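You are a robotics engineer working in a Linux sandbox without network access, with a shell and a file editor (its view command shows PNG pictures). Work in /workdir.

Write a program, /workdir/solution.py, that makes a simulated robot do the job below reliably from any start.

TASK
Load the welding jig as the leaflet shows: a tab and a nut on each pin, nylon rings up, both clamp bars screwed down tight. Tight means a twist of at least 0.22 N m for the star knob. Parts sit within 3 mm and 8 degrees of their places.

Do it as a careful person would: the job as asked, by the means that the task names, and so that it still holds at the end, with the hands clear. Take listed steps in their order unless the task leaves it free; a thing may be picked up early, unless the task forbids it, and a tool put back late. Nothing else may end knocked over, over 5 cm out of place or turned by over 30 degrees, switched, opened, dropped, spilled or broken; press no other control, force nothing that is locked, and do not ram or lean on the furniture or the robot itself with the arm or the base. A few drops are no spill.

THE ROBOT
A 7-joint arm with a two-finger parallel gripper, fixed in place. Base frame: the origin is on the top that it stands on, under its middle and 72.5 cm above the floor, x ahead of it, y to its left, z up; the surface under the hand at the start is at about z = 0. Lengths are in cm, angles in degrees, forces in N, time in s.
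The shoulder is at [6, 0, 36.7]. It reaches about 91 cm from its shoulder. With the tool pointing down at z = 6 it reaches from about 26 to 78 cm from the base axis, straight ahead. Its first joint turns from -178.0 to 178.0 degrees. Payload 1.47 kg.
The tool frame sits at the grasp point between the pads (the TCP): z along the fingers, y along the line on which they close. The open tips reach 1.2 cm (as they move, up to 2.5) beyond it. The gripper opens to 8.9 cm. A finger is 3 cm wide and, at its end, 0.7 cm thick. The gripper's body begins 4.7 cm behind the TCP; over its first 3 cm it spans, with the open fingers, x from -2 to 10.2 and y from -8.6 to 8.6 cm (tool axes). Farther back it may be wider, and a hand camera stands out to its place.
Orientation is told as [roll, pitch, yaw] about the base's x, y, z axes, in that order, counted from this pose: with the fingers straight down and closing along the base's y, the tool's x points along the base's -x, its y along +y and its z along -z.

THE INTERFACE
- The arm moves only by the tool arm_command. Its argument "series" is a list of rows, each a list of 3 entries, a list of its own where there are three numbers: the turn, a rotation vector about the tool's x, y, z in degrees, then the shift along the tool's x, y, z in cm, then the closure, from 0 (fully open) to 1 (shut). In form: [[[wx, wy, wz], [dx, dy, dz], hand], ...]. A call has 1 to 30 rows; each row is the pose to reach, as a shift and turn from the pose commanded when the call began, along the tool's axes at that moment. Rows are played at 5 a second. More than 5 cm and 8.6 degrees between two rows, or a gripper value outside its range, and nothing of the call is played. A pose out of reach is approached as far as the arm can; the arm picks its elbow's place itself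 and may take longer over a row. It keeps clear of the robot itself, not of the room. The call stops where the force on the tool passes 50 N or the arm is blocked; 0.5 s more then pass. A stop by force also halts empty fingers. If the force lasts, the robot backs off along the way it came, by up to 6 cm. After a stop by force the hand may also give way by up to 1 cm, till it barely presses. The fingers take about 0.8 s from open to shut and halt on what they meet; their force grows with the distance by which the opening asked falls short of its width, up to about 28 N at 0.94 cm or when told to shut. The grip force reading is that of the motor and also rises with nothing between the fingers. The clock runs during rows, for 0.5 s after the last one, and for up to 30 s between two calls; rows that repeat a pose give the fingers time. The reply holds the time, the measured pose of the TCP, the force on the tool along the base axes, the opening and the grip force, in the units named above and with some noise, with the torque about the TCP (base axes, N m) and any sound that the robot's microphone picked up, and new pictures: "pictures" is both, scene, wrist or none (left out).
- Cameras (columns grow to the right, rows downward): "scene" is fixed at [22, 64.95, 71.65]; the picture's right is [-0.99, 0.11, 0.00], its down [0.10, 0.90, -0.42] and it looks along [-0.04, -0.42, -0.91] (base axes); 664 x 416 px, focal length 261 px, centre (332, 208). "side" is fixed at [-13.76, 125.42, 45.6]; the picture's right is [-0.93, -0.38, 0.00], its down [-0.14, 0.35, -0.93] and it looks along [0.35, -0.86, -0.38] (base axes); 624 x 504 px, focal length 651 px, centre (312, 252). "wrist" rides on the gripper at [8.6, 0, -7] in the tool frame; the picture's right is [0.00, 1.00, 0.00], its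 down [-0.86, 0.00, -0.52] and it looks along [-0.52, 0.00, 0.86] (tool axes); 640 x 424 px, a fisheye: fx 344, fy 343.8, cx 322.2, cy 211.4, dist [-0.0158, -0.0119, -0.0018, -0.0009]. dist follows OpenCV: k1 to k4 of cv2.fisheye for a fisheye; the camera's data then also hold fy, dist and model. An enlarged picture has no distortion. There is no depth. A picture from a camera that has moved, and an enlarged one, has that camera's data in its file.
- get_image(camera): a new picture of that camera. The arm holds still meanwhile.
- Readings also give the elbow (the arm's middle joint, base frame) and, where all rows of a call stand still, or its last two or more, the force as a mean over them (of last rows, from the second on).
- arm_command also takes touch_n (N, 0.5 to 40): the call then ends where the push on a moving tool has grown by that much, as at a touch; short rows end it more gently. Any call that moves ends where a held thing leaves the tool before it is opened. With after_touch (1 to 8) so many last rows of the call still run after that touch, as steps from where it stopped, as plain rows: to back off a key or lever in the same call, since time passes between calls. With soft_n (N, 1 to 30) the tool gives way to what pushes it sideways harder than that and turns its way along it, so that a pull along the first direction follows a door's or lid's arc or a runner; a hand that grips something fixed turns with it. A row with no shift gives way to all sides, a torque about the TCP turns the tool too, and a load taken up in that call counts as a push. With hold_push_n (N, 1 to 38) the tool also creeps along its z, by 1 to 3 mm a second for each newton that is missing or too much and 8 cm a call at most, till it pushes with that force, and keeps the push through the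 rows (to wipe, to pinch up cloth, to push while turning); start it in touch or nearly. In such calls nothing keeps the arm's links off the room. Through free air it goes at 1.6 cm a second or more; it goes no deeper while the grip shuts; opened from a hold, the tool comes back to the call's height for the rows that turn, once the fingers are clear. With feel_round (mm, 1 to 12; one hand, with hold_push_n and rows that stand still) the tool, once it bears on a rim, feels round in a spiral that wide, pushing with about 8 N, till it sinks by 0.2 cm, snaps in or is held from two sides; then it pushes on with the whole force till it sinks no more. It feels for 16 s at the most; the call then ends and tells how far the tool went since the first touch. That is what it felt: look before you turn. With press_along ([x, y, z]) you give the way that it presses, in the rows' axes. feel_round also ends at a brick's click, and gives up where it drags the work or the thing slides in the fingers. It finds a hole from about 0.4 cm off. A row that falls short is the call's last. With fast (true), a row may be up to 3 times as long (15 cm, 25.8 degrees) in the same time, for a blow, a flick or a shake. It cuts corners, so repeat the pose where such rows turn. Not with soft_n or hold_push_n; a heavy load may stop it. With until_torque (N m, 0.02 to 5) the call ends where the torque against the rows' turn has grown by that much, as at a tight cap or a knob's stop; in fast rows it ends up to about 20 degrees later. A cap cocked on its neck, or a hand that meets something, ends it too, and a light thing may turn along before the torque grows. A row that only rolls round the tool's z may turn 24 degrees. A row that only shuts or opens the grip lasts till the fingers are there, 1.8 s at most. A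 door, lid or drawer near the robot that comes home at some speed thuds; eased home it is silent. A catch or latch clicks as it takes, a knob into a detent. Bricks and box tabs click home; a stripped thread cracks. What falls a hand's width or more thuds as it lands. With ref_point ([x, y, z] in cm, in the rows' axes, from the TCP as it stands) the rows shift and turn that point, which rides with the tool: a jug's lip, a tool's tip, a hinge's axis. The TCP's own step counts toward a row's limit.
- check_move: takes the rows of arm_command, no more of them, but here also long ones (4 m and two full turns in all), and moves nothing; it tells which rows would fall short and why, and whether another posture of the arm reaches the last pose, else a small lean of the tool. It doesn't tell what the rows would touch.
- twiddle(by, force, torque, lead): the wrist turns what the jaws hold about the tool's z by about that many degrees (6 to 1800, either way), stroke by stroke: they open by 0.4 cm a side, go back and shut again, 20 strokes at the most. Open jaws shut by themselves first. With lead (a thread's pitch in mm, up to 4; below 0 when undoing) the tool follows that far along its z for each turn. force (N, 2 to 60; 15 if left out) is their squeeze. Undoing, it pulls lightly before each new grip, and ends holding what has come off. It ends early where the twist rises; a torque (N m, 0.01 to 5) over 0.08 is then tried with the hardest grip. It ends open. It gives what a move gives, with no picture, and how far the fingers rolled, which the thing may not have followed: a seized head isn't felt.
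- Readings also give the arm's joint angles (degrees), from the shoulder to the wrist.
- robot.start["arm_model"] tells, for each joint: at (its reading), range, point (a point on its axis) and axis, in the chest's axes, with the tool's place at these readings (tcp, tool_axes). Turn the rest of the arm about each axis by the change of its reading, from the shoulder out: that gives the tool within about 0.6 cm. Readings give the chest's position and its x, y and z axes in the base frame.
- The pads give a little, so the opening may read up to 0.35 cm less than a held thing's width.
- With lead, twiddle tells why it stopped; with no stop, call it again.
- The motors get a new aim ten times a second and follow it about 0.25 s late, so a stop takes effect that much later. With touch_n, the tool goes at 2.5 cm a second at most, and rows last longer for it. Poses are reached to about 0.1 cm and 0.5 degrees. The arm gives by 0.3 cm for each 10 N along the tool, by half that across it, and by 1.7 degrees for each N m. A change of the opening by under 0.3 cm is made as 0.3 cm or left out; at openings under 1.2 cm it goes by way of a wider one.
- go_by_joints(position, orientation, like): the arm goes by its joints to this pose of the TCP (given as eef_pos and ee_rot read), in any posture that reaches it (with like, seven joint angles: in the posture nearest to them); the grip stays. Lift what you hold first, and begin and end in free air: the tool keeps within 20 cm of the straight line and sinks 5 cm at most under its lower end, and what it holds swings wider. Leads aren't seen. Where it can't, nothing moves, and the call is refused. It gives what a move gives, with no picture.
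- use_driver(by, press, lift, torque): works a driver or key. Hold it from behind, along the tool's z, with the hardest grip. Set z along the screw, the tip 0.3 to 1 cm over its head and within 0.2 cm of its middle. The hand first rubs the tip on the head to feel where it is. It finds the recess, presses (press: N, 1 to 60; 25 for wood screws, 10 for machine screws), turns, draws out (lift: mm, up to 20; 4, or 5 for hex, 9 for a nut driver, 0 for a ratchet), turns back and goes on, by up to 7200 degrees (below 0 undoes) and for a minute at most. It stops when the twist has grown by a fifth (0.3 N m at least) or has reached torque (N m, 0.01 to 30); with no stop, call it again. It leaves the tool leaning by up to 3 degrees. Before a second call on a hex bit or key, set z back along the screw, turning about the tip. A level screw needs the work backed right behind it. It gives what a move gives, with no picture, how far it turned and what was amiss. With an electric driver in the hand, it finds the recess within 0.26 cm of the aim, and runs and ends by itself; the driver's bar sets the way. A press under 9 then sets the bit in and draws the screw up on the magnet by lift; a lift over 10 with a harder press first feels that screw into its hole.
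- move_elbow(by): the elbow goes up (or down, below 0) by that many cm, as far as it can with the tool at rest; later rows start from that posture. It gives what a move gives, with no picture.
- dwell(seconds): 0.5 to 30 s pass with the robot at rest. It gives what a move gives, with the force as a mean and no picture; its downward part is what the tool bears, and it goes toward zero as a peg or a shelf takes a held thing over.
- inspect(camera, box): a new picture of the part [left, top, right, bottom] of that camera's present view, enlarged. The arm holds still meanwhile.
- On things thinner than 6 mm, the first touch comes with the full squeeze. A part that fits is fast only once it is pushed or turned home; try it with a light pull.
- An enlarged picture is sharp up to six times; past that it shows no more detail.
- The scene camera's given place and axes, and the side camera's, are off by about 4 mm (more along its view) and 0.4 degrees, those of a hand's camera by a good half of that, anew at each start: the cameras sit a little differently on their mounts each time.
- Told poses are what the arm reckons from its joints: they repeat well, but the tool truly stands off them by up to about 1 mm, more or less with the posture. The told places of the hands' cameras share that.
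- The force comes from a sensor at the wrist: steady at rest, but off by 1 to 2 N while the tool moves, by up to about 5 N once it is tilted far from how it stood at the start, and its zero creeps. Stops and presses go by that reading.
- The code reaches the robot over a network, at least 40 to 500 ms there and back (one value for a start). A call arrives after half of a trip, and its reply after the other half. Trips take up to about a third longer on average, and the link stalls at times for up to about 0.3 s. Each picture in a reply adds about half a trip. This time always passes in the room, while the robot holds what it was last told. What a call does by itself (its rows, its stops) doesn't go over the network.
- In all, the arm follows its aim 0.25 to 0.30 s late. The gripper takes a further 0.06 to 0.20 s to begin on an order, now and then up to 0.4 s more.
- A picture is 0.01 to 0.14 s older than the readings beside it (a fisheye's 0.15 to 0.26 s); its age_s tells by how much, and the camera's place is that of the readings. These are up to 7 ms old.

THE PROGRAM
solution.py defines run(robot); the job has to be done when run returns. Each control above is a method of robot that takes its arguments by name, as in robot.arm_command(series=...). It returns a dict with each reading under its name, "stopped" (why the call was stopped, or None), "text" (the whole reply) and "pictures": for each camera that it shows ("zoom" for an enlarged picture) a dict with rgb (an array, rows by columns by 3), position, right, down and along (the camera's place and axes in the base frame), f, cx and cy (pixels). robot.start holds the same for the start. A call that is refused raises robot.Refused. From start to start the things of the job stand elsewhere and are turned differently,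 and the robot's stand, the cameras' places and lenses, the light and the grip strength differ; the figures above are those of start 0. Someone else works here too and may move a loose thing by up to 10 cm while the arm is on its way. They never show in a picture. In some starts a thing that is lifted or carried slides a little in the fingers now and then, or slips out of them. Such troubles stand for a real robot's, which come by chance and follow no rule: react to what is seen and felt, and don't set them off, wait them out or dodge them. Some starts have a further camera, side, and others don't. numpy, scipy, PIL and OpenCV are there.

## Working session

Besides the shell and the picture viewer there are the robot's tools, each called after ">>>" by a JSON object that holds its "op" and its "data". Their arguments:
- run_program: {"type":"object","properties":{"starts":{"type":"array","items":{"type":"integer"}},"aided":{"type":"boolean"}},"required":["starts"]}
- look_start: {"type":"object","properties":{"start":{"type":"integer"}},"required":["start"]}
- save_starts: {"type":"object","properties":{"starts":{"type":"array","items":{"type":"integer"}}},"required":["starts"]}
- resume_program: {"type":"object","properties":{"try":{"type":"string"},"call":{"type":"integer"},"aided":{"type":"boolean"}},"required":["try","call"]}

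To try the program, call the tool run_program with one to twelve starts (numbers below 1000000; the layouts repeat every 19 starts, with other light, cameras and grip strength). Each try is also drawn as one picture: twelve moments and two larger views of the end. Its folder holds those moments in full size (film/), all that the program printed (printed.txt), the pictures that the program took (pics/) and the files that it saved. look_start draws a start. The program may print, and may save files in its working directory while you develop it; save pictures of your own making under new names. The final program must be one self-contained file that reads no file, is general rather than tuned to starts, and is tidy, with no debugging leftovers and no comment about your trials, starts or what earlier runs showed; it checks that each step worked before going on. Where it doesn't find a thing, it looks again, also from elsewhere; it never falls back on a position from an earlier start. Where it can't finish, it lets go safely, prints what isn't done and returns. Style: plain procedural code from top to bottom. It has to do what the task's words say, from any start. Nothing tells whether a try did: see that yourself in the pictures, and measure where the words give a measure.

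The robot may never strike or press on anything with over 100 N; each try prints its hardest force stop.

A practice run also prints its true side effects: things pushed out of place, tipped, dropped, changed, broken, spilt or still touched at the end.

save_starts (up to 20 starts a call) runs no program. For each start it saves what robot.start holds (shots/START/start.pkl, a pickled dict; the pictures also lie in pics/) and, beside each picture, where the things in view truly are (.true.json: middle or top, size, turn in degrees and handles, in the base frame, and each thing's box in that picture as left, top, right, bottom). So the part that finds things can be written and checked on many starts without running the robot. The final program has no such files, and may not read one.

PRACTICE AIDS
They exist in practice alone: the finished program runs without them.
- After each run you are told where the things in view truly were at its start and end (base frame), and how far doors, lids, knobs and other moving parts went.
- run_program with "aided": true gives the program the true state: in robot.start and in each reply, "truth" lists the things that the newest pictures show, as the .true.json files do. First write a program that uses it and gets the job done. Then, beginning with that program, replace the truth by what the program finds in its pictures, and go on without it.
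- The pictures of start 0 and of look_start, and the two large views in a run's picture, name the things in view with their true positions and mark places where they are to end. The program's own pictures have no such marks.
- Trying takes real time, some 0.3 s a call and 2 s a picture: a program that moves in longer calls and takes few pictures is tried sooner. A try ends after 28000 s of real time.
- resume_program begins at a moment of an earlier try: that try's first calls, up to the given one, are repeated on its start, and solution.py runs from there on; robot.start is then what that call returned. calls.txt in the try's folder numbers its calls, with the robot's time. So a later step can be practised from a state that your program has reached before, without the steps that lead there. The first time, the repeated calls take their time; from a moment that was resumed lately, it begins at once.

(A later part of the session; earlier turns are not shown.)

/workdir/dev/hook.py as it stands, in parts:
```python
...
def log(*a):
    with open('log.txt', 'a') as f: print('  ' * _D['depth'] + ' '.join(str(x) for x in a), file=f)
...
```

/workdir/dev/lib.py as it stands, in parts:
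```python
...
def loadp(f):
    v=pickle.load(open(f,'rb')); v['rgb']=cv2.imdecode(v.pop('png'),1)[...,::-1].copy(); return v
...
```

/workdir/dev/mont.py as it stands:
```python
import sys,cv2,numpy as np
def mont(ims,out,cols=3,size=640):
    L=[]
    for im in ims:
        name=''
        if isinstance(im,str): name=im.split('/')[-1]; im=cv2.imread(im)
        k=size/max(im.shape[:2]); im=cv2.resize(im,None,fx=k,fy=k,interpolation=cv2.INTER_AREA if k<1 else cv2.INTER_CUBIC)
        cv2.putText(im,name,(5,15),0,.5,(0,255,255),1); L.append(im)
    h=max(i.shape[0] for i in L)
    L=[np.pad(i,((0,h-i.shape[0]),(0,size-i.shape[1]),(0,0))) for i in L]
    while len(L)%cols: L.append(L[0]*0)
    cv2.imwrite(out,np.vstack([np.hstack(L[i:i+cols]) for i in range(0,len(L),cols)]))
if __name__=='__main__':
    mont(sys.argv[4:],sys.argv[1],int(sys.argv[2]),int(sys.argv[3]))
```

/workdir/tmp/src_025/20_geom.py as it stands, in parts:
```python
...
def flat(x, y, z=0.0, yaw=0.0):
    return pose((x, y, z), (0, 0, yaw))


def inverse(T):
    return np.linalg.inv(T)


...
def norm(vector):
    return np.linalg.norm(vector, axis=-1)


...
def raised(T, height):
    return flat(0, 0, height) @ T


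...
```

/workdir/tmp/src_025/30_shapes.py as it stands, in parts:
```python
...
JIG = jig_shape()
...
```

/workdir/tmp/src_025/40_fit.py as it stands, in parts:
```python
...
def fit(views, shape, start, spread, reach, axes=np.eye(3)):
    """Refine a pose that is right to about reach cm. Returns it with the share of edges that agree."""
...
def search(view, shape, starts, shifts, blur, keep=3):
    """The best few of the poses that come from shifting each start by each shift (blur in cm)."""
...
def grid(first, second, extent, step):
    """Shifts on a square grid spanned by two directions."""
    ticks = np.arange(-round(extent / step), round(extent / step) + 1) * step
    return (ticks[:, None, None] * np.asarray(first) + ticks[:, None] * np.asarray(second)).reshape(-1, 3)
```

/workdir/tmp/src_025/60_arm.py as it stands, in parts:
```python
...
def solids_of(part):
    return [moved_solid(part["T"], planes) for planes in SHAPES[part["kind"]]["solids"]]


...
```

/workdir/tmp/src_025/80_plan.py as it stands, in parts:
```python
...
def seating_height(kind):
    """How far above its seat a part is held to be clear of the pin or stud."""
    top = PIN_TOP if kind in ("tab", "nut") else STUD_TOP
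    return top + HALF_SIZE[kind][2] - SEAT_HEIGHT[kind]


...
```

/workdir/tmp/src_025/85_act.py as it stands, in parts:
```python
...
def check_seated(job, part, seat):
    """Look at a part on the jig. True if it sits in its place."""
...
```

```bash
cd /workdir && cat src/20_geom* src/40_fit* src/50_find*; cat tmp/t24.py
```

```text
# ---------------------------------------------------------------- geometry

def pose(position=(0, 0, 0), turn=(0, 0, 0)):
    """Pose from a position and a rotation vector."""
    T = np.eye(4)
    T[:3, :3] = Rotation.from_rotvec(np.array(turn, float), degrees=True).as_matrix()
    T[:3, 3] = position
    return T


def flat(x, y, z=0.0, yaw=0.0):
    return pose((x, y, z), (0, 0, yaw))


def inverse(T):
    return np.linalg.inv(T)


def apply(T, points):
    return np.asarray(points, float) @ T[:3, :3].T + T[:3, 3]


def turn_of(T):
    return Rotation.from_matrix(T[:3, :3]).as_rotvec(degrees=True)


def bearing(vector):
    return np.degrees(np.arctan2(vector[1], vector[0]))


def heading(angle):
    return np.array([np.cos(np.radians(angle)), np.sin(np.radians(angle)), 0.0])


def wrap(angle):
    return (angle + 180) % 360 - 180


def norm(vector):
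    return np.linalg.norm(vector, axis=-1)


def unit(vector):
    return vector / (norm(vector)[..., None] + 1e-12)


def raised(T, height):
    return flat(0, 0, height) @ T


def lean_of(T):
    """Angle between the z axis of a pose and the vertical."""
    return np.degrees(np.arccos(np.clip(T[2, 2], -1, 1)))


def hand_pose(position, azimuth, tilt=0.0, roll=0.0):
    """Fingers down with the camera toward azimuth; a tilt swings the tips toward the camera's side, a roll across."""
    return flat(*position, azimuth) @ pose(turn=(180 + roll, 0, 0)) @ pose(turn=(0, tilt, 0))


# ---------------------------------------------------------------- cameras

def make_view(picture):
    """A picture with its camera: pose T (x right, y down, z along) and lens."""
    T = np.eye(4)
    axes = np.column_stack([picture["right"], picture["down"], picture["along"]])
    T[:3, :3] = Rotation.from_matrix(axes).as_matrix()
    T[:3, 3] = picture["position"]
    return {"rgb": picture["rgb"], "T": T, "told": T, "blocks": [],
            "f": np.array([picture["f"], picture.get("fy", picture["f"])]),
            "centre": np.array([picture["cx"], picture["cy"]]) - 0.5,
            "dist": picture["dist"] if picture.get("model") == "fisheye" else None}


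def project(view, points):
    local = (np.asarray(points, float) - view["T"][:3, 3]) @ view["T"][:3, :3]
    xy, z = local[..., :2], local[..., 2:]
    if view["dist"] is None:
        return view["centre"] + view["f"] * xy / np.maximum(z, 1e-3)
    radius = norm(xy)[..., None] + 1e-9
    angle = np.minimum(np.arctan2(radius, z), 1.35)
    angle = angle * (1 + sum(k * angle ** (2 * i + 2) for i, k in enumerate(view["dist"])))
    return view["centre"] + view["f"] * xy * angle / radius


def in_picture(view, pixels, margin=3):
    height, width = view["rgb"].shape[:2]
    inside = ((pixels >= margin) & (pixels <= np.array([width, height]) - 1 - margin)).all(-1)
    if view["dist"] is not None:
        inside &= norm(pixels - view["centre"]) < FISHEYE_RIM
    return inside


def sample(image, pixels):
    """Values of an image at an array of pixel positions."""
    rows = np.asarray(pixels, np.float32).reshape(-1, 2)
    padded = np.resize(rows, (-(-len(rows) // 512), 512, 2))
    values = cv2.remap(image, padded, None, cv2.INTER_LINEAR, borderMode=cv2.BORDER_REPLICATE)
    return values.reshape(-1, *image.shape[2:])[:len(rows)].reshape(*pixels.shape[:-1], *image.shape[2:])


def pixels_per_cm(view, point):
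    return view["f"][0] / norm(point - view["T"][:3, 3])


# ---------------------------------------------------------------- fitting shapes to pictures

def facing_edges(shape, T, eye):
    """The edge points (with tangents, in the shape's frame) that a shape at this pose turns to the eye."""
    eye = apply(inverse(T), eye)
    edges = [shape["edges"]]
    for x, y, radius, bottom, top in shape["rods"]:
        toward = eye[:2] - (x, y)
        spread = np.degrees(np.arccos(min(1.0, radius / (norm(toward) + 1e-9))))
        for side in (-spread, spread):
            foot = (x, y) + radius * heading(bearing(toward) + side)[:2]
            edges.append(line((*foot, bottom), (*foot, top), 0.2))
    edges = np.vstack(edges)
    return edges[~hidden(edges[:, :3], eye, shape["solids"])]


def seen_edges(view, shape, T):
    """The edge points that the view should show."""
    edges = facing_edges(shape, T, view["T"][:3, 3])
    points = apply(T, edges[:, :3])
    return edges[in_picture(view, project(view, points)) & ~hidden(points, view["T"][:3, 3], view["blocks"])]


def outline_in(view, edges, T):
    """Pixel positions and pixel normals of edge points."""
    pixels = project(view, apply(T, edges[:, :3]))
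    along = unit(project(view, apply(T, edges[:, :3] + 0.01 * edges[:, 3:])) - pixels)
    return pixels, np.column_stack([-along[:, 1], along[:, 0]])


def edge_field(view, blur=0.0):
    """Per pixel, how clear an edge is there (0 to 1), as a vector at twice the angle of its normal."""
    if "gradient" not in view:
        image = cv2.GaussianBlur(np.sqrt(view["rgb"].astype(np.float32) + 6), (0, 0), 1.2)
        gx, gy = cv2.Sobel(image, -1, 1, 0) / 8, cv2.Sobel(image, -1, 0, 1) / 8
        view["gradient"] = np.dstack([(gx * gx - gy * gy).sum(2), 2 * (gx * gy).sum(2)])
        power = (gx * gx + gy * gy).sum(2)
        grain = np.median(power[view.get("valid", ...)])
        view["field"] = view["gradient"] / (power + max(6 * grain, 0.003))[..., None]
    return cv2.GaussianBlur(view["field"], (0, 0), blur) if blur else view["field"]


def doubled(normals):
    return np.stack([normals[..., 0] ** 2 - normals[..., 1] ** 2, 2 * normals[..., 0] * normals[..., 1]], -1)


def match_edges(view, shape, T, reach):
    """For each visible edge point: the picture's edge within reach pixels across it, and how clear it is."""
    edges = seen_edges(view, shape, T)
    if len(edges) < 8:
        return edges[:0], np.zeros((0, 2)), np.zeros((0, 2)), np.zeros(0)
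    pixels, normals = outline_in(view, edges, T)
    steps = np.arange(-np.ceil(reach) - 1, np.ceil(reach) + 2)
    across = pixels[:, None] + steps[:, None] * normals[:, None]
    clear = (sample(edge_field(view), across) * doubled(normals)[:, None]).sum(2)
    power = np.sqrt((sample(view["gradient"], across) * doubled(normals)[:, None]).sum(2).clip(0))
    peak = (power[:, 1:-1] >= power[:, :-2]) & (power[:, 1:-1] > power[:, 2:])
    worth = peak * clear[:, 1:-1] * power[:, 1:-1] ** 0.3 * np.exp(-(steps[1:-1] / reach) ** 2)
    row, best = np.arange(len(edges)), worth.argmax(1) + 1
    before, at, after = power[row, best - 1], power[row, best], power[row, best + 1]
    offset = steps[best] + np.clip(0.5 * (before - after) / (before - 2 * at + after - 1e-9), -0.5, 0.5)
    return edges, pixels + offset[:, None] * normals, normals, clear[row, best].clip(0) * (worth.max(1) > 0)


def solve(misses, weights, values, spread, scale):
    """Robust least squares of misses(values), with values held near zero by their spread."""
    free = np.flatnonzero(spread)
    base = misses(values)
    slope = np.column_stack([(misses(values + 1e-3 * np.eye(len(values))[i]) - base) / 1e-3 for i in free])
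    stiffness = 1 / np.asarray(spread, float)[free] ** 2
    step = np.zeros(len(free))
    for _ in range(5):
        trust = weights / (1 + ((base + slope @ step) / scale) ** 2) ** 2 / 4
        step = np.linalg.solve(slope.T @ (trust[:, None] * slope) + np.diag(stiffness),
                               -slope.T @ (trust * base) - stiffness * values[free])
    values = values.copy()
    values[free] += step
    return values


def nudged(T, values, axes):
    """The pose shifted along and turned about the given axes, at its own origin."""
    result = pose(turn=axes @ values[3:]) @ T
    result[:3, 3] = T[:3, 3] + axes @ values[:3]
    return result


def edge_misses(matches, T):
    """By how many pixels each matched edge point of a shape at this pose misses its edge in the picture."""
    return np.concatenate([((project(view, apply(T, edges[:, :3])) - found) * normals).sum(1)
                           for view, edges, found, normals, _ in matches])


def fit(views, shape, start, spread, reach, axes=np.eye(3)):
    """Refine a pose that is right to about reach cm. Returns it with the share of edges that agree."""
    scale = np.mean([pixels_per_cm(view, start[:3, 3]) for view in views])
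    values = np.zeros(6)
    for share in (1, 0.7, 0.5, 0.35, 0.25, 0.15, 0.1):
        pixels = max(3.0, share * reach * scale)
        matches = [(view, *match_edges(view, shape, nudged(start, values, axes), pixels)) for view in views]
        clear = np.concatenate([match[4] for match in matches])
        if not len(clear):
            return start, 0.0
        values = solve(lambda v: edge_misses(matches, nudged(start, v, axes)), clear, values, spread, 0.7 * pixels)
    T = nudged(start, values, axes)
    close = np.exp(-(edge_misses(matches, T) / max(1.5, 0.05 * scale)) ** 2)
    return T, float((clear * close).sum() / max(len(clear), 40 * len(views)))


def search(view, shape, starts, shifts, blur, keep=3):
    """The best few of the poses that come from shifting each start by each shift (blur in cm)."""
    field = edge_field(view, max(1.0, blur * pixels_per_cm(view, starts[0][:3, 3])))
    ranked = []
    for T in starts:
        edges = seen_edges(view, shape, T)
        if len(edges) < 8:
            continue
        edges = edges[::-(-len(edges) // 150)]
        normals = outline_in(view, edges, T)[1]
        pixels = project(view, apply(T, edges[:, :3]) + shifts[:, None])
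        score = ((sample(field, pixels) * doubled(normals)).sum(2) * in_picture(view, pixels)).mean(1)
        ranked.append((score.max(), pose(shifts[score.argmax()]) @ T))
    return [T for _, T in sorted(ranked, key=lambda entry: -entry[0])[:keep]]


def grid(first, second, extent, step):
    """Shifts on a square grid spanned by two directions."""
    ticks = np.arange(-round(extent / step), round(extent / step) + 1) * step
    return (ticks[:, None, None] * np.asarray(first) + ticks[:, None] * np.asarray(second)).reshape(-1, 3)


# ---------------------------------------------------------------- finding things

def plan_view(view, centre, extent, cell, z):
    """The picture redrawn from above on the level z: colours, where they are valid, and the points."""
    ticks = np.arange(-extent, extent + cell / 2, cell)
    points = np.stack(np.broadcast_arrays(centre[0] + ticks, centre[1] + ticks[:, None], z), -1)
    pixels = project(view, points)
    ahead = (points - view["T"][:3, 3]) @ view["T"][:3, 2] > 0
    return sample(view["rgb"].astype(np.float32), pixels) + 4, in_picture(view, pixels) & ahead, points


def warmth_of(colour):
    return (colour[..., 0] - colour[..., 2]) / colour.sum(-1)


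def is_red(colour):
    return colour @ (1, -2, 1) > 0.09 * colour.sum(-1)


def spot_jig(view):
    """Rough pose of the jig from its four copper pads on a grey plate, and how clear that pattern is."""
    cell = 0.5
    colour, valid, points = plan_view(view, (25, 0), 70, cell, PAD_TOP)
    warmth = cv2.blur(warmth_of(colour), (3, 3))
    on_pad, between = np.where(valid, warmth, -1), np.where(valid, warmth, 1)
    best = (-1, None)
    for yaw in range(0, 180, 3):
        def shifted(image, x, y):
            return np.roll(image, -np.round(apply(flat(0, 0, 0, yaw), (x, y, 0))[1::-1] / cell).astype(int), (0, 1))

        pads = [np.maximum(shifted(on_pad, x, -1.5), shifted(on_pad, x, 1.5)) for x in PINS]
        middles = sum(shifted(on_pad, x, y) for x in PINS for y in (-2, 2)) / 8
        gaps = [shifted(between, x, 0) for x in (-15.5, -8.5, -1, 1, 8.5, 15.5)]
        score = 0.7 * np.min(pads, 0) + 0.3 * middles - np.max(gaps, 0)
        if score.max() > best[0]:
            best = (score.max(), flat(*points.reshape(-1, 3)[score.argmax(), :2], 0, yaw))
    return best


def response(field, offsets, tangents):
    """How well edge points at these pixel offsets, with these tangents, agree with an edge field at each pixel."""
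    spots = np.round(offsets).astype(int)
    half = np.abs(spots).max()
    kernel = np.zeros((2 * half + 1, 2 * half + 1, 2), np.float32)
    np.add.at(kernel, (spots[:, 1] + half, spots[:, 0] + half), -doubled(tangents) / len(spots))
    return sum(cv2.filter2D(field[..., i], -1, kernel[..., i], borderType=cv2.BORDER_CONSTANT) for i in (0, 1))


def yaw_span(kind, rest):
    """The turn after which a part that lies in this way looks the same again."""
    return SYMMETRY[kind] if SYMMETRY[kind] == 180 or abs(rest[2, 2]) > 0.9 else 360


def likely_places(view, kind, rest, centre, extent):
    """Poses at which the outline of a part, lying in this way, stands out in the picture: (score, pose)."""
    shape, cell, top = SHAPES[kind], 0.15, rest[2, 3] + 0.8 * HALF_SIZE[kind][2]
    colour, valid, points = plan_view(view, centre, extent, cell, top)
    field = edge_field({"rgb": colour, "valid": valid}, 1.0) * valid[..., None]
    starts = [flat(0, 0, 0, yaw) @ rest for yaw in np.arange(0, yaw_span(kind, rest), min(15, 22 / HALF_SIZE[kind][0]))]
    best, choice = np.zeros(valid.shape, np.float32), np.zeros(valid.shape, int)
    for index, T in enumerate(starts):
        edges = facing_edges(shape, T, (0, 0, 300))
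        edges = edges[norm(edges[:, 3:] @ T[:2, :3].T) > 0.7]
        score = response(field, apply(T, edges[:, :3])[:, :2] / cell, unit(edges[:, 3:] @ T[:2, :3].T))
        choice[score > best] = index
        best = np.maximum(best, score)
    peaks = np.argwhere((best == ndimage.maximum_filter(best, int(2.4 * HALF_SIZE[kind][1] / cell))) & (best > 0.25))
    return [(best[i, j], flat(*points[i, j, :2]) @ starts[choice[i, j]]) for i, j in peaks]


def attitudes(kind, any_lean):
    """Turns in which a part may lie: on a level surface, or also leaning on something."""
    if not any_lean:
        leans = [pose(turn=turn_of(rest)) for rest in RESTS[kind]]
    elif SYMMETRY[kind] == 60:
        leans = [pose(turn=(lean, 0, 0)) @ flat(0, 0, 0, spin) for lean in range(0, 181, 18) for spin in (0, 20, 40)]
    else:
        pitches, rolls = LEANS[kind]
        leans = [pose(turn=(0, pitch, 0)) @ pose(turn=(roll, 0, 0)) for pitch in pitches for roll in rolls]
    step = min(20, 24 / HALF_SIZE[kind][0])
    return [flat(0, 0, 0, yaw) @ lean for lean in leans for yaw in np.arange(0, yaw_span(kind, lean), step)]


def likely_poses(views, kind, centre, extent, any_lean):
    """The poses near the centre at which a part's edges stand out in all the views together, the best first."""
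    shape, level, fine = SHAPES[kind], 2.5, 0.05
    cell = 0.15 if kind == "nut" else 0.25
    span = extent + 6
    ticks = np.arange(-extent, extent + cell / 2, cell)
    places = np.stack(np.meshgrid(centre[0] + ticks, centre[1] + ticks, np.arange(0.3, 7.5, 2 * cell)), -1)

    def on_level(view, points):
        eye = view["T"][:3, 3]
        return (eye[:2] + (points - eye)[..., :2] * (eye[2] - level) / (eye[2] - points[..., 2:]) - centre[:2] + span) / cell

    fields, spots = [], []
    for view in views:
        colour, valid, points = plan_view(view, centre, span, fine, level)
        field = edge_field({"rgb": colour, "valid": valid}) * (valid * sample(view["novelty"], project(view, points)))[..., None]
        every = round(cell / fine)
        fields.append(cv2.GaussianBlur(field.astype(np.float32), (0, 0), 0.7 * every)[::every, ::every])
        spots.append(on_level(view, places).astype(np.float32).reshape(len(ticks), -1, 2))
    ranked = []
    for turn in attitudes(kind, any_lean):
        T, score = pose((*centre[:2], level)) @ turn, 0
        for view, field, where in zip(views, fields, spots):
            edges = facing_edges(shape, T, view["T"][:3, 3])
            at = on_level(view, apply(T, edges[:, :3]))
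            along = unit(on_level(view, apply(T, edges[:, :3] + 0.01 * edges[:, 3:])) - at)
            score = score + cv2.remap(response(field, at - span / cell, along), where, None, cv2.INTER_LINEAR)
        above_bench = places[..., 2] + apply(turn, shape["edges"][:, :3])[:, 2].min() > -1.2 * cell
        score = score.reshape(places.shape[:3]) * above_bench
        best = score.max(2)
        peaks = np.argwhere(best == ndimage.maximum_filter(best, round(2.5 / cell)))
        for i, j in sorted(peaks, key=lambda peak: -best[tuple(peak)])[:12]:
            ranked.append((best[i, j], pose(places[i, j, score[i, j].argmax()]) @ turn))
    return [T for _, T in sorted(ranked, key=lambda entry: -entry[0])]


def has_colour_of(view, kind, T):
    """Bars are red, knobs are black, tabs and nuts are grey."""
    x, y, z = 0.6 * np.array(HALF_SIZE[kind])
    colour = np.median(sample(view["rgb"], project(view, apply(T, box_points((-x, x), (-y, y), (z, z), 0.4)))), 0) + 4.0
    if kind == "bar" or is_red(colour):
        return kind == "bar" and is_red(colour)
    if kind == "knob":
        return colour.sum() < 0.55 * np.percentile(view["rgb"][::8, ::8].sum(2), 75)
    return kind == "nut" or warmth_of(colour) < 0.23


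def fit_part(view, kind, guesses, extent):
    """The best fit of a resting part within extent of the guessed poses, and its quality."""
    step = max(0.06, extent / 12)
    likely = search(view, SHAPES[kind], guesses, grid((1, 0, 0), (0, 1, 0), extent, step), step, keep=4)
    fits = [fit([view], SHAPES[kind], T, [0.5, 0.5, 0, 0, 0, 8], 2.5 * step) for T in likely]
    return max(fits, key=lambda entry: entry[1], default=(guesses[0], 0.0))


def fit_leaflet(view, jig):
    """The pose of the leaflet that stands behind the jig, and the quality of the fit."""
    starts = [jig @ flat(0, 22, 0, yaw) for yaw in np.arange(-30, 31, 2)]
    likely = search(view, LEAFLET, starts, grid(jig[:3, 0], jig[:3, 1], 13, 0.5), 0.35, keep=4)
    return max((fit([view], LEAFLET, T, [1, 1, 0.2, 0, 0, 3], 0.7) for T in likely), key=lambda entry: entry[1], default=(jig, 0))


def find_cartons(views, jig, tabs):
    """Solids round the large brown patches of the bench, other than the board under the tabs."""
    cell, brown = 0.5, False
    for view in views:
        colour, valid, points = plan_view(view, jig[:3, 3], 70, cell, 0)
        warmth = cv2.blur(warmth_of(colour), (3, 3))
        bench = np.median(warmth[valid & (norm(points - view["T"][:3, 3]) < view["T"][2, 3] + 8)])
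        brown = brown | ndimage.binary_opening(valid & (warmth > bench + 0.08) & ~is_red(colour), np.ones((3, 3)))
    for T in tabs:
        brown &= norm((points - T[:3, 3])[..., :2]) > 7
    brown &= (np.abs(apply(inverse(jig), points)[..., :2]) > (PLATE[0] + 2, PLATE[2] + 2)).any(-1)
    labels, count = ndimage.label(ndimage.binary_closing(brown, np.ones((7, 7))))
    patches = [points[labels == label] for label in range(1, count + 1)]
    return [solid(hull_of(patch), 0, CARTON_TOP) for patch in patches if len(patch) * cell ** 2 > 90]


exec(open('dev/lib.py').read())
import re
def vec(s): return [float(x) for x in s]
def cases(run):
    L=open(f'runs/{run}/log.txt').read().split('\n')
    for i,l in enumerate(L):
        m=re.search(r'check_seated <(\w+) \[(\S+) (\S+) (\S+) .*?> \[(\S+) (\S+) (\S+) \| az (\S+) lean.*=> (\w+)',l)
        if m:
            vid=int(re.search(r'view(\d+)',L[i-1]).group(1))
            yield i,m.group(1),vec(m.groups()[1:4]),flat(*vec(m.groups()[4:8])),m.group(9),loadp(f'runs/{run}/v{vid:03d}.pkl')
if __name__=='__main__':
  ims=[]
  for run in sys.argv[1:]:
    for i,kind,rel,seat,ok,view in cases(run):
        if ok=='True' and len(sys.argv)<4: continue
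        shape=SHAPES[kind]; edge_field(view)
        view['blocks']=view['blocks']+[moved_solid(view['jig'],p) for p in JIG['solids']]
        turns = range(0, 60, 5) if SYMMETRY[kind] == 60 else range(-8, 9, 2)
        heights = np.arange(-1, 2.4, 0.06)[:, None] * (0, 0, 1)
        likely = search(view, shape, [seat @ flat(0, 0, 0, turn) for turn in turns], heights, 0.06)
        fits = [fit([view], shape, T, [0.08, 0.08, 0.3, 2, 2, 4], 0.15) for T in likely]
        print(run,i,kind,ok,np.array(rel)-seat[:3,3],[(np.round((T-seat)[:3,3],2).tolist(),round(lean_of(T),1),round(wrap((bearing(T[:3,0])-bearing(seat[:3,0]))*6)/6),round(q,2)) for T,q in fits])
        ims.append(cv2.resize(draw(view,shape,fits[0][0]),(450,450)))
  cv2.imwrite('tmp/a.png',np.hstack(ims[:4]))
```

```bash
cd /workdir && cat dev/lib.py dev/hook.py dev/tail.py dev/odd.sh dev/sub.py && ls runs | tail -30 && timeout 300 python3 tmp/t24.py 025_start48 025_start52
```

```text
import glob,json,pickle,os,time
for _f in sorted(glob.glob('/workdir/src/*.py')): exec(compile(open(_f).read(),_f,'exec'))
import sys; sys.path.insert(0,'/workdir/dev')
from mont import mont
np.set_printoptions(precision=2,suppress=True,linewidth=160)
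def loadv(f):
    c=json.load(open(f.replace('.png','.json'))); c['rgb']=cv2.imread(f)[...,::-1].copy(); return make_view(c)
def draw(view,shape,T,im=None,col=(0,255,0),k=1,gamma=0.7):
    if im is None:
        im=(255*(view['rgb'][...,::-1]/255.)**gamma).astype(np.uint8).copy()
        if k!=1: im=cv2.resize(im,None,fx=k,fy=k,interpolation=cv2.INTER_CUBIC)
    e=seen_edges(view,shape,T)
    for p in project(view,apply(T,e[:,:3])): cv2.circle(im,tuple(int(x) for x in np.round(((p+.5)*k-.5)*16)),14,col,-1,cv2.LINE_AA,4)
    return im
def tool_of(view):
    c=np.eye(4); c[:3,:3]=Rotation.from_matrix(np.array([[0,1,0],[-.8565,0,-.5162],[-.5162,0,.8565]]).T).as_matrix(); c[:3,3]=(8.57,0,-7.04)
    return view['told']@inverse(c)
def truth(s):
    T={}
    for f in glob.glob(f'/workdir/shots/{s}/pics/*.true.json'):
        for t in json.load(open(f))['things']: T[(t['name'],tuple(t['centre']))]=t
    return list(T.values())
def loadp(f):
    v=pickle.load(open(f,'rb')); v['rgb']=cv2.imdecode(v.pop('png'),1)[...,::-1].copy(); return v
def survey_views(run):
    J,e=pickle.load(open(f'runs/{run}/cal.pkl','rb')); L=[]
    for i in range(2,8):
        v=loadp(f'runs/{run}/v{i:03d}.pkl')
        if v['dist'] is not None: L.append(v)
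    return J,e,L
RUNS={0:'009_start0',5:'009_start5',**{s:f'010_start{s}' for s in (1,3,7,9,11,14,17,18)}}
def loadjob(run):
    job=pickle.load(open(f'runs/{run}/job.pkl','rb')); job.setdefault('bumped',False)
    for o in job['fixed']: o.setdefault('bears',o['margin']==0.05)
    return job


# ---- development hooks
import pickle as _pk, time as _tm
np.set_printoptions(precision=2, suppress=True, linewidth=200)
_D = {'n': 0, 'depth': 0}
def log(*a):
    with open('log.txt', 'a') as f: print('  ' * _D['depth'] + ' '.join(str(x) for x in a), file=f)
def _p(T):
    return '[%.2f %.2f %.2f | az %.1f lean %.1f]' % (*T[:3, 3], bearing(T[:3, 0]), min(lean_of(T), 180 - lean_of(T)) if T[2,2]<-0.3 else lean_of(T))
def _s(x):
    if isinstance(x, np.ndarray) and x.shape == (4, 4): return _p(x)
    if isinstance(x, dict):
        if 'robot' in x: return ''
        if 'rgb' in x: return 'view%s' % x.get('id', '')
        if 'kind' in x and 'T' in x: return '<%s %s>' % (x['kind'], _p(x['T']))
        if 'edges' in x: return 'shape'
        return '{' + ', '.join('%s: %s' % (k, _s(v)) for k, v in x.items()) + '}'
    if isinstance(x, (list, tuple)): return '(' + ', '.join(_s(y) for y in x[:5]) + (' ..%d' % len(x) if len(x) > 5 else '') + ')'
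    if isinstance(x, (float, np.floating)): return '%.2f' % x
    if isinstance(x, np.ndarray) and x.size > 12: return 'array%s' % (x.shape,)
    return str(x)
def _trace(name, enter=False):
    f = globals().get(name)
    if f is None: return
    def g(*a, **k):
        args = ' '.join(_s(x) for x in a if _s(x)) + ''.join(' %s=%s' % (n, _s(v)) for n, v in k.items())
        t = _tm.process_time()
        if enter:
            log('>', name, args); _D['depth'] += 1
        try: r = f(*a, **k)
        finally:
            if enter: _D['depth'] -= 1
        t = _tm.process_time() - t
        log('<' if enter else '-', name, '' if enter else args, '=>', _s(r), '(%.1fs)' % t if t > 1 else '')
        return r
    globals()[name] = g
_KNOWN = {'stops so far', 'mean force', "joints allow a turn about the tool's z of", 'clock','eef_pos','ee_rot','ft_force','torque','width','gripper_force','joint angles','elbow','chest position','chest axes','stopped','text','pictures','truth','arm_model'}
_take = take_reading
def take_reading(job, reply, planned=None):
    r = _take(job, reply, planned); _D['job'] = job
    log('.', 't%.0f' % reply['clock'], _p(job['tool']), 'w%.2f' % reply['width'], 'F', reply['ft_force'], 'M', reply['torque'], 'J', [int(j) for j in reply['joint angles']], reply.get('stopped') or '',
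        'g%.0f' % reply['gripper_force'], *['KEY %s: %s' % (k, str(v)[:100]) for k, v in reply.items() if k not in _KNOWN])
    return r
_photo = photograph
def photograph(job, *a, **k):
    v = _photo(job, *a, **k); _D['n'] += 1; v['id'] = _D['n']
    _pk.dump({k: x for k, x in v.items() if k != 'rgb'} | {'png': cv2.imencode('.jpg', v['rgb'][..., ::-1], [cv2.IMWRITE_JPEG_QUALITY, 97])[1], 'tool': job['tool'], 'width': job['width'], 'jig': job['jig']}, open('v%03d.pkl' % v['id'], 'wb'))
    log('* view%d' % v['id'], 'f%.0f' % v['f'][0])
    return v

class _Spy:
    def __init__(self, robot): self.r = robot
    def __getattr__(self, n):
        f = getattr(self.r, n)
        if n != 'check_move': return f
        def g(**k):
            try: r = f(**k)
            except self.r.Refused as e:
                log('! check refused', str(e)[:200]); raise
            if 'fall short' in r['text']: log('! check', len(k['series']), r['text'][:260].replace('\n', ' '))
            return r
        return g
for _n in ('find_jig','survey','calibrate','straighten_arm','fill','pick','put_on_seat','set_down','tighten','lower_on_seat','home_in','lose','seek_part','search_spot','travel','look_at','find_leaflet','dislodge','screw_down'): _trace(_n,True)
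for _n in ('locate','plan_grasp','look_again','check_grip','jig_correction','check_seated','find_cartons','plan_drag','place_board','fit_leaflet','fit_part','still_held'): _trace(_n)
_run = run
def run(robot):
    try: _run(_Spy(robot))
    finally:
        j = _D.get('job')
        if j:
            _pk.dump({k: v for k, v in j.items() if k not in ('robot', 'reply', 'lens')}, open('job.pkl', 'wb'))
            print('clock', j['reply']['clock'], 'views', _D['n'])
_cg = check_grip
def check_grip(job):
    g = job['grip']; r = _cg(job); d = inverse(g) @ job['grip']; log('  grip change', (job['grip'] - g)[:3, 3], g[:3, :3] @ turn_of(d)); return r
#!/bin/sh
# unusual events in the logs of a batch
for d in runs/$1_*; do echo "== $d"; grep -n "> lose\|> set_down\|> dislodge\|pick  => False\|put_on_seat  => False\|check_grip  => False\|check_seated.*=> False\|screw_down  => False\|straighten_arm  => False\|seek_part  =>\|blocked\|passed 50\|over 50\|INJECTED" $d/log.txt | sed -E 's/^([0-9]+): */\1 /; s/\| az [-0-9.]+ //g; s/ F \[.*J \[[^]]*\]//' | cut -c1-${W:-70} | head -${N:-14} | tr '\n' ';'; echo; done
def sub(p,*pairs):
    s=open(p).read()
    for a,b in zip(pairs[::2],pairs[1::2]):
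        assert a in s,(p,a)
        s=s.replace(a,b)
    open(p,'w').write(s)
019_start0
020_start25
020_start26
020_start28
020_start29
020_start32
020_start33
021_start0
021_start14
022_start38
022_start39
022_start40
022_start41
022_start42
022_start43
022_start44
022_start45
022_start46
022_start47
023_start43
024_start43
025_start48
025_start49
025_start50
025_start51
025_start52
025_start53
025_start54
025_start55
025_start56
025_start48 360 nut False [ 0.16 -0.08 -0.06] [([0.01, -0.02, -0.28], np.float64(2.3), -24, 0.32), ([0.0, -0.04, -0.29], np.float64(2.0), -14, 0.35), ([-0.03, -0.1, -0.49], np.float64(3.0), -10, 0.4)]
025_start48 536 nut False [-0.07 -0.17 -0.19] [([0.11, -0.09, -0.09], np.float64(7.1), 2, 0.63), ([0.11, -0.09, -0.1], np.float64(7.1), 2, 0.63), ([0.06, -0.03, -0.07], np.float64(4.7), 15, 0.36)]
025_start48 769 knob False [ 0.14 -0.24 -0.03] [([0.05, -0.02, 0.63], np.float64(1.9), -9, 0.26), ([-0.02, -0.01, -0.03], np.float64(0.3), -6, 0.27), ([0.04, -0.01, -0.07], np.float64(0.6), 2, 0.27)]
025_start52 652 nut False [-0.02  0.21  0.07] [([-0.08, -0.03, -0.72], np.float64(5.6), -11, 0.43), ([-0.09, -0.03, -0.75], np.float64(7.2), 2, 0.5), ([-0.02, 0.04, -0.13], np.float64(9.1), 8, 0.48)]
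```

```bash
cd /workdir && grep -c "check_seated.*=> False" runs/0{1[5-9],2}*/log.txt 2>/dev/null | grep -v ":0" ; grep -n "check_seated.*=> False" runs/0{1[5-9],2}*/log.txt | cut -c1-200; sed -n 345,362p runs/025_start48/log.txt | cut -c1-200
```

```text
runs/016_start16/log.txt:1
runs/017_start15/log.txt:1
runs/018_start31/log.txt:1
runs/025_start48/log.txt:3
runs/025_start52/log.txt:1
runs/016_start16/log.txt:205:  - check_seated <tab [55.18 20.68 3.19 | az 134.9 lean 0.2]> [55.21 20.56 3.10 | az -45.1 lean 0.0] => False 
runs/017_start15/log.txt:206:  - check_seated <tab [24.51 43.53 3.10 | az -179.5 lean 0.3]> [24.53 43.55 3.10 | az 0.1 lean 0.0] => False 
runs/018_start31/log.txt:674:  - check_seated <nut [45.18 17.70 3.66 | az 44.3 lean 1.4]> [45.32 17.83 4.00 | az -135.1 lean 0.0] => False 
runs/025_start48/log.txt:361:  - check_seated <nut [24.59 26.31 3.94 | az 29.5 lean 0.3]> [24.43 26.39 4.00 | az -90.2 lean 0.0] => False 
runs/025_start48/log.txt:537:  - check_seated <nut [24.30 9.22 3.81 | az 149.8 lean 0.6]> [24.37 9.39 4.00 | az -90.2 lean 0.0] => False 
runs/025_start48/log.txt:770:  - check_seated <knob [26.61 22.14 6.82 | az 109.7 lean 0.5]> [26.47 22.38 6.85 | az -90.2 lean 0.0] => False 
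runs/025_start52/log.txt:653:  - check_seated <nut [48.15 24.83 4.07 | az 59.4 lean 0.7]> [48.17 24.62 4.00 | az 0.0 lean 0.0] => False 
    - check_grip  => True 
      grip change [0.   0.14 0.06] [0.01 0.75 0.43]
    * view45 f373
    - jig_correction [24.43 26.39 4.00 | az -90.2 lean 0.0] => [0.12 -0.10 -0.02 | az 0.0 lean 0.0] 
    > lower_on_seat [24.56 26.29 3.98 | az 29.8 lean 0.0]
      > home_in [24.49 26.44 6.10 | az 29.8 lean 1.1] (2.50, 2.20, 1.95)
        . t274 [24.51 26.40 8.58 | az 29.9 lean 1.0] w1.65 F [-0.3, 0.6, 0.1] M [-0.08, -0.05, 0.02] J [105, 13, -43, 156, 34, 17, 0]  g28
        . t275 [24.50 26.40 8.38 | az 29.9 lean 1.3] w1.65 F [-0.2, 0.7, 0.2] M [-0.1, -0.03, 0.02] J [104, 13, -42, 156, 35, 17, -1]  g27
        . t276 [24.46 26.53 7.98 | az 29.9 lean 1.1] w1.65 F [-0.2, 0.3, 0.0] M [-0.03, -0.03, 0.01] J [104, 15, -41, 155, 36, 17, -1]  g28
      < home_in  => 0.09 
      . t281 [24.53 26.45 6.06 | az 29.5 lean 1.0] w1.65 F [-0.2, 0.1, 1.0] M [-0.05, -0.01, 0.01] J [95, 19, -31, 154, 47, 14, -10] stopped in row 18: the force on the tool changed by as much as was 
    < lower_on_seat  => -0.04 
    . t282 [24.53 26.45 6.06 | az 29.5 lean 1.0] w2.35 F [-0.1, 0.6, 0.3] M [-0.08, -0.02, 0.01] J [95, 19, -31, 153, 47, 14, -10]  g0
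    . t284 [24.52 26.48 10.14 | az 29.5 lean 1.0] w2.35 F [-0.3, 0.4, 0.1] M [-0.04, -0.04, 0.01] J [110, 8, -50, 157, 22, 19, 8]  g0
  < put_on_seat  => True 
  * view46 f1885
  - check_seated <nut [24.59 26.31 3.94 | az 29.5 lean 0.3]> [24.43 26.39 4.00 | az -90.2 lean 0.0] => False 
  > lose <nut [24.59 26.31 3.94 | az 29.5 lean 0.3]> [24.43 26.39  4.  ]
```

```bash
cd /workdir && for r in 025_start48 025_start52 025_start50; do echo $r; grep -h "jig_correction" runs/$r/log.txt | sed -E 's/ \| az [-0-9.]+ lean [0-9.]+//g; s/ *- jig_correction//' | tr '\n' ';'; echo; done; grep -n "calibrate\|find_jig" runs/025_start48/log.txt; ls shots | head -30 | tr '\n' ' '
```

```text
025_start48
 [24.43 26.39 3.10] => [0.03 -0.03 -0.01] ; [24.40 18.39 3.10] => [0.11 -0.16 -0.03] ; [24.37 9.39 3.10] => [0.11 -0.09 0.00] ; [24.34 1.39 3.10] => [0.16 -0.09 -0.00] ; [24.34 1.39 3.10] => [0.11 -0.12 -0.02] ; [24.43 26.39 4.00] => [0.12 -0.10 -0.02] ; [24.40 18.39 4.00] => [0.08 -0.03 0.00] ; [24.37 9.39 4.00] => [0.17 -0.07 -0.02] ; [24.34 1.39 4.00] => [0.05 -0.13 0.01] ; [26.47 22.38 4.10] => [0.17 -0.09 -0.02] ; [26.41 5.38 4.10] => [0.15 0.02 0.03] ; [26.47 22.38 6.85] => [0.00 0.00 0.00] ;
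025_start52
 [23.17 24.61 3.10] => [-0.00 -0.00 0.02] ; [31.17 24.61 3.10] => [-0.03 -0.01 0.05] ; [31.17 24.61 3.10] => [-0.02 -0.02 0.05] ; [31.17 24.61 3.10] => [-0.02 -0.02 0.03] ; [31.17 24.61 3.10] => [-0.04 -0.00 0.06] ; [31.17 24.61 3.10] => [0.05 0.10 0.10] ; [40.17 24.61 3.10] => [0.05 0.11 0.07] ; [48.17 24.62 3.10] => [0.04 0.08 0.03] ; [48.17 24.62 3.10] => [0.03 0.07 0.03] ; [23.17 24.61 4.00] => [0.03 0.07 0.04] ; [31.17 24.61 4.00] => [-0.00 0.08 0.05] ; [40.17 24.61 4.00] => [0.04 0.08 0.03] ; [48.17 24.62 4.00] => [-0.06 0.07 -0.03] ; [27.17 26.66 4.10] => [-0.01 -0.10 -0.00] ; [44.17 26.66 4.10] => [-0.03 0.02 -0.03] ; [27.17 26.66 6.85] => [0.01 -0.07 -0.00] ; [44.17 26.66 6.85] => [-0.01 -0.04 -0.04] ;
025_start50
 [57.27 29.59 3.10] => [0.02 -0.03 -0.02] ; [51.60 23.95 3.10] => [0.03 -0.05 -0.02] ; [45.22 17.60 3.10] => [0.01 -0.05 -0.04] ; [39.55 11.96 3.10] => [0.07 -0.09 -0.02] ; [57.27 29.59 4.00] => [-0.00 -0.00 0.01] ; [51.60 23.95 4.00] => [0.00 -0.03 -0.01] ; [45.22 17.60 4.00] => [0.00 -0.06 -0.01] ; [39.55 11.96 4.00] => [-0.04 -0.10 -0.02] ; [55.88 25.32 4.10] => [0.00 -0.01 -0.01] ; [43.83 13.33 4.10] => [0.03 -0.07 -0.02] ; [55.88 25.32 6.85] => [0.02 -0.03 -0.00] ; [43.83 13.33 6.85] => [0.05 -0.08 -0.01] ;
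2:> find_jig 
9:< find_jig  => True 
19:> calibrate 
44:< calibrate  => True 
0 1 10 11 12 13 14 15 16 17 18 2 3 4 5 6 7 8 9 
```

```bash
cd /workdir && sed -n 1,60p runs/025_start48/log.txt | cut -c1-170
```

```text
. t0 [28.94 23.36 30.16 | az 179.8 lean 0.3] w8.89 F [0.0, 0.0, 0.0] M [0.0, 0.0, 0.0] J [42, -26, 2, 146, 1, 60, -135]  g0
> find_jig 
  > look_at [21. 13.  0.] 40 33.00
    > travel [22.64 8.99 33.00 | az 110.9 lean 21.0]
      . t4 [22.64 9.00 33.01 | az 111.0 lean 21.1] w8.89 F [0.1, -0.1, -0.2] M [0.01, 0.02, -0.01] J [17, -61, -11, 161, 11, 82, -100]  g0
    < travel  => True 
  < look_at  => True 
  * view1 f470
< find_jig  => True 
> find_leaflet 
  > look_at [28.48 14.25  0.  ] 40 33.00
    > travel [24.87 11.85 33.00 | az 32.4 lean 21.0]
      . t9 [24.87 11.88 33.00 | az 32.3 lean 21.1] w8.89 F [-0.3, 0.4, 0.1] M [-0.07, -0.05, -0.03] J [0, -87, 22, 170, 33, 77, -30]  g0
    < travel  => True 
  < look_at  => True 
  * view2 f344
  - fit_leaflet view2 [24.48 14.26 0.00 | az -90.1 lean 0.0] => ([45.43 14.16 0.18 | az -83.3 lean 0.0], 0.69) (2.0s)
< find_leaflet  => True (2.1s)
> calibrate 
  > look_at [24.49 21.26  2.8 ] 19 twists=(-130)
    > travel [23.62 26.13 12.13 | az -81.0 lean 21.0]
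      . t17 [23.61 26.06 12.15 | az -80.7 lean 21.2] w8.89 F [0.2, -0.2, 0.6] M [0.07, 0.02, 0.01] J [-44, -24, 110, 145, 15, 44, 132]  g0
    < travel  => True 
  < look_at  => True 
  * view3 f526
  > look_at [24.46  7.26  2.8 ] 19 twists=(-45)
    > travel [24.77 7.01 13.35 | az -23.5 lean 9.0]
      . t23 [24.73 7.02 13.30 | az -23.7 lean 9.1] w8.89 F [0.3, 0.0, 0.3] M [-0.01, 0.04, 0.0] J [6, -24, 13, 176, 20, 35, 24]  g0
    < travel  => True 
  < look_at  => True 
  * view4 f522
  > look_at [24.49 21.26  2.8 ] 19 twists=(45)
    > travel [24.94 16.34 12.13 | az 94.0 lean 21.0]
      . t30 [24.83 16.33 12.15 | az 93.9 lean 21.1] w8.89 F [-0.2, 0.5, -0.1] M [-0.07, -0.03, -0.03] J [87, -49, -96, 173, -80, 29, -24]  g0
    < travel  => True 
  < look_at  => True 
  * view5 f526
  > look_at [24.46  7.26  2.8 ] 19 twists=(130)
    > travel [28.86 5.00 12.13 | az 151.5 lean 21.0]
      . t34 [28.85 4.99 12.13 | az 151.5 lean 21.1] w8.89 F [0.1, 0.2, -0.1] M [-0.02, 0.03, 0.0] J [82, -62, -93, 156, -58, 67, -104]  g0
    < travel  => True 
  < look_at  => True 
  * view6 f526
< calibrate  => True 
> survey 
  > look_at [28.39 13.88  0.  ] 40 33.00
    > travel [24.76 11.50 33.00 | az 31.8 lean 21.0]
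      . t40 [24.73 11.53 33.02 | az 31.8 lean 21.0] w8.89 F [-0.5, 0.3, 0.1] M [-0.06, -0.08, -0.03] J [43, -82, -8, 172, -12, 69, 11]  g0
    < travel  => True 
  < look_at  => True 
  * view7 f344
  * view8 f911
  - fit_part view8 tab ([17.82 47.45 2.30 | az 138.9 lean 0.0], [17.82 47.45 2.30 | az 140.4 lean 0.0], [17.82 47.45 2.30 | az 141.9 lean 0.0], [17.82 47.45 2.30 | az 143
  - look_again <tab [17.82 47.45 2.30 | az 150.9 lean 0.0]> => True 
  * view9 f899
  - fit_part view9 tab ([29.81 50.11 2.30 | az 136.7 lean 0.0], [29.81 50.11 2.30 | az 138.2 lean 0.0], [29.81 50.11 2.30 | az 139.7 lean 0.0], [29.81 50.11 2.30 | az 141
  - look_again <tab [29.81 50.11 2.30 | az 148.7 lean 0.0]> => True 
  * view10 f1079
  - fit_part view10 tab ([26.01 43.04 2.30 | az 142.0 lean 0.0], [26.01 43.04 2.30 | az 143.5 lean 0.0], [26.01 43.04 2.30 | az 145.0 lean 0.0], [26.01 43.04 2.30 | az 14
  - look_again <tab [26.01 43.04 2.30 | az 154.0 lean 0.0]> => True 
```

```bash
cd /workdir && cat > tmp/t30.py <<'EOF'
exec(open('dev/lib.py').read())
import re
def vec(s): return [float(x) for x in s]
def items(run):
    L=open(f'runs/{run}/log.txt').read().split('\n'); seated=[]
    for i,l in enumerate(L):
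        m=re.search(r'check_seated <(\w+) \[(\S+) (\S+) (\S+) \| az (\S+) .*?> \[(\S+) (\S+) (\S+) \| az (\S+) lean.*=> (\w+)',l)
        if m:
            g=m.groups(); vid=int(re.search(r'view(\d+)',L[i-1]).group(1))
            yield 'seat',i,g[0],flat(*vec(g[1:5])),flat(*vec(g[5:9])),g[9],loadp(f'runs/{run}/v{vid:03d}.pkl'),list(seated)
            seated=[p for p in seated if not(p['kind']==g[0] and norm(p['T'][:2,3]-vec(g[1:3]))<1)]+[{'kind':g[0],'T':flat(*vec(g[1:5]))}]
        m=re.search(r'jig_correction \[(\S+) (\S+) (\S+) \| az (\S+) .*=> \[(\S+) (\S+) (\S+)',l)
        if m:
            g=m.groups(); vid=int(re.search(r'view(\d+)',L[i-1]).group(1))
            yield 'corr',i,{3.1:'tab',4.0:'nut',4.1:'bar',6.85:'knob'}[float(g[2])],vec(g[4:7]),flat(*vec(g[:4])),None,loadp(f'runs/{run}/v{vid:03d}.pkl'),list(seated)
if __name__=='__main__':
  for run in sys.argv[1:]:
    print(run)
    for what,i,kind,old,seat,ok,view,seated in items(run):
        if what!='corr': continue
        J=view['jig']; held={'kind':kind,'T':raised(seat,seating_height(kind)+1.3)}
        view['blocks']+= [pl for p in seated+[held] for pl in solids_of(p)]
        here=flat(*seat[:3,3]); out=[]
        starts=[J]+search(view,JIG,[J],grid((1,0,0),(0,1,0),0.36,0.04),0.04)
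        for s in starts:
            T,q=fit([view],JIG,s,[0.08,0.08,0.04,0,0,0.02],0.15)
            out.append((np.round((T@inverse(J)@here)[:3,3]-seat[:3,3],2).tolist(),round(q,2)))
        print('  ',i,kind,old,out)
EOF
timeout 500 python3 tmp/t30.py 025_start48 025_start52 025_start50
```

```text
025_start48
   134 tab [0.03, -0.03, -0.01] [([0.03, -0.03, -0.01], 0.78), ([0.03, -0.03, -0.01], 0.79)]
   175 tab [0.11, -0.16, -0.03] [([0.11, -0.17, -0.04], 0.72), ([0.11, -0.17, -0.03], 0.72)]
   216 tab [0.11, -0.09, 0.0] [([0.11, -0.09, 0.0], 0.7), ([0.11, -0.09, 0.0], 0.7)]
   258 tab [0.16, -0.09, -0.0] [([0.1, -0.08, -0.01], 0.65), ([0.16, -0.09, -0.0], 0.74)]
   306 tab [0.11, -0.12, -0.02] [([0.11, -0.12, -0.02], 0.75), ([0.12, -0.12, -0.01], 0.75)]
   347 nut [0.12, -0.1, -0.02] [([0.12, -0.09, -0.03], 0.67), ([0.12, -0.1, -0.02], 0.67)]
   480 nut [0.08, -0.03, 0.0] [([0.08, -0.03, 0.0], 0.64), ([0.08, -0.03, 0.01], 0.63)]
   522 nut [0.17, -0.07, -0.02] [([0.16, -0.08, -0.03], 0.61), ([0.17, -0.07, -0.02], 0.6)]
   620 nut [0.05, -0.13, 0.01] [([0.05, -0.13, -0.01], 0.58), ([0.05, -0.14, -0.0], 0.58)]
   663 bar [0.17, -0.09, -0.02] [([0.17, -0.09, -0.02], 0.61), ([0.18, -0.09, -0.02], 0.6)]
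   706 bar [0.15, 0.02, 0.03] [([0.13, 0.02, 0.02], 0.55), ([0.14, 0.02, 0.03], 0.56)]
   755 knob [0.0, 0.0, 0.0] [([0.17, 0.04, -0.03], 0.35), ([0.18, -0.23, -0.03], 0.55)]
025_start52
   161 tab [-0.0, -0.0, 0.02] [([-0.0, -0.0, 0.02], 0.79), ([-0.0, -0.0, 0.02], 0.79)]
   203 tab [-0.03, -0.01, 0.05] [([-0.03, -0.01, 0.05], 0.64), ([-0.03, 0.02, 0.05], 0.64)]
   221 tab [-0.02, -0.02, 0.05] [([-0.02, -0.01, 0.05], 0.61), ([-0.02, -0.01, 0.05], 0.61)]
   239 tab [-0.02, -0.02, 0.03] [([-0.02, -0.02, 0.03], 0.61), ([-0.02, -0.02, 0.03], 0.61)]
   257 tab [-0.04, -0.0, 0.06] [([-0.04, -0.04, 0.05], 0.61), ([-0.04, -0.04, 0.05], 0.61)]
   305 tab [0.05, 0.1, 0.1] [([0.06, 0.1, 0.1], 0.71), ([0.06, 0.1, 0.1], 0.71)]
   353 tab [0.05, 0.11, 0.07] [([0.05, 0.11, 0.06], 0.73), ([0.06, 0.11, 0.06], 0.73)]
   395 tab [0.04, 0.08, 0.03] [([0.04, 0.08, 0.02], 0.66), ([0.04, 0.08, 0.02], 0.65)]
   413 tab [0.03, 0.07, 0.03] [([0.03, 0.07, 0.03], 0.64), ([0.03, 0.08, 0.02], 0.63)]
   454 nut [0.03, 0.07, 0.04] [([0.03, 0.07, 0.04], 0.75), ([0.03, 0.07, 0.04], 0.75)]
   496 nut [-0.0, 0.08, 0.05] [([0.0, 0.08, 0.05], 0.66), ([-0.03, 0.08, 0.04], 0.67)]
   597 nut [0.04, 0.08, 0.03] [([0.04, 0.08, 0.02], 0.68), ([0.03, 0.09, 0.02], 0.69)]
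   638 nut [-0.06, 0.07, -0.03] [([-0.06, 0.07, -0.02], 0.74), ([-0.06, 0.07, -0.02], 0.75)]
   728 bar [-0.01, -0.1, -0.0] [([0.0, -0.1, -0.01], 0.74), ([0.0, -0.1, -0.01], 0.74)]
   769 bar [-0.03, 0.02, -0.03] [([-0.03, 0.02, -0.03], 0.73), ([-0.03, 0.02, -0.03], 0.73)]
   817 knob [0.01, -0.07, -0.0] [([0.01, -0.07, -0.0], 0.77), ([0.02, -0.07, -0.01], 0.77)]
   881 knob [-0.01, -0.04, -0.04] [([-0.01, -0.03, -0.05], 0.65), ([-0.01, -0.04, -0.04], 0.65)]
025_start50
   135 tab [0.02, -0.03, -0.02] [([0.02, -0.03, -0.02], 0.83), ([0.02, -0.04, -0.02], 0.83)]
   176 tab [0.03, -0.05, -0.02] [([0.03, -0.05, -0.02], 0.77), ([0.03, -0.05, -0.02], 0.77)]
   217 tab [0.01, -0.05, -0.04] [([0.01, -0.05, -0.04], 0.77), ([0.01, -0.05, -0.04], 0.77)]
   286 tab [0.07, -0.09, -0.02] [([0.07, -0.09, -0.02], 0.84), ([0.07, -0.09, -0.02], 0.84)]
   327 nut [-0.0, -0.0, 0.01] [([-0.0, -0.0, 0.01], 0.71), ([-0.0, -0.0, 0.01], 0.71)]
   369 nut [0.0, -0.03, -0.01] [([0.0, -0.03, -0.01], 0.73), ([0.0, -0.03, -0.01], 0.73)]
   410 nut [0.0, -0.06, -0.01] [([0.02, -0.04, -0.02], 0.76), ([-0.13, -0.18, -0.02], 0.73)]
   451 nut [-0.04, -0.1, -0.02] [([-0.04, -0.1, -0.03], 0.86), ([-0.04, -0.11, -0.03], 0.86)]
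   492 bar [0.0, -0.01, -0.01] [([0.0, -0.01, -0.02], 0.7), ([0.0, -0.01, -0.02], 0.7)]
   562 bar [0.03, -0.07, -0.02] [([0.03, -0.07, -0.02], 0.72), ([0.02, -0.08, -0.02], 0.71)]
   603 knob [0.02, -0.03, -0.0] [([0.03, -0.03, -0.0], 0.72), ([0.03, -0.03, -0.0], 0.72)]
   660 knob [0.05, -0.08, -0.01] [([0.05, -0.08, -0.0], 0.78), ([0.05, -0.08, 0.0], 0.78)]
```

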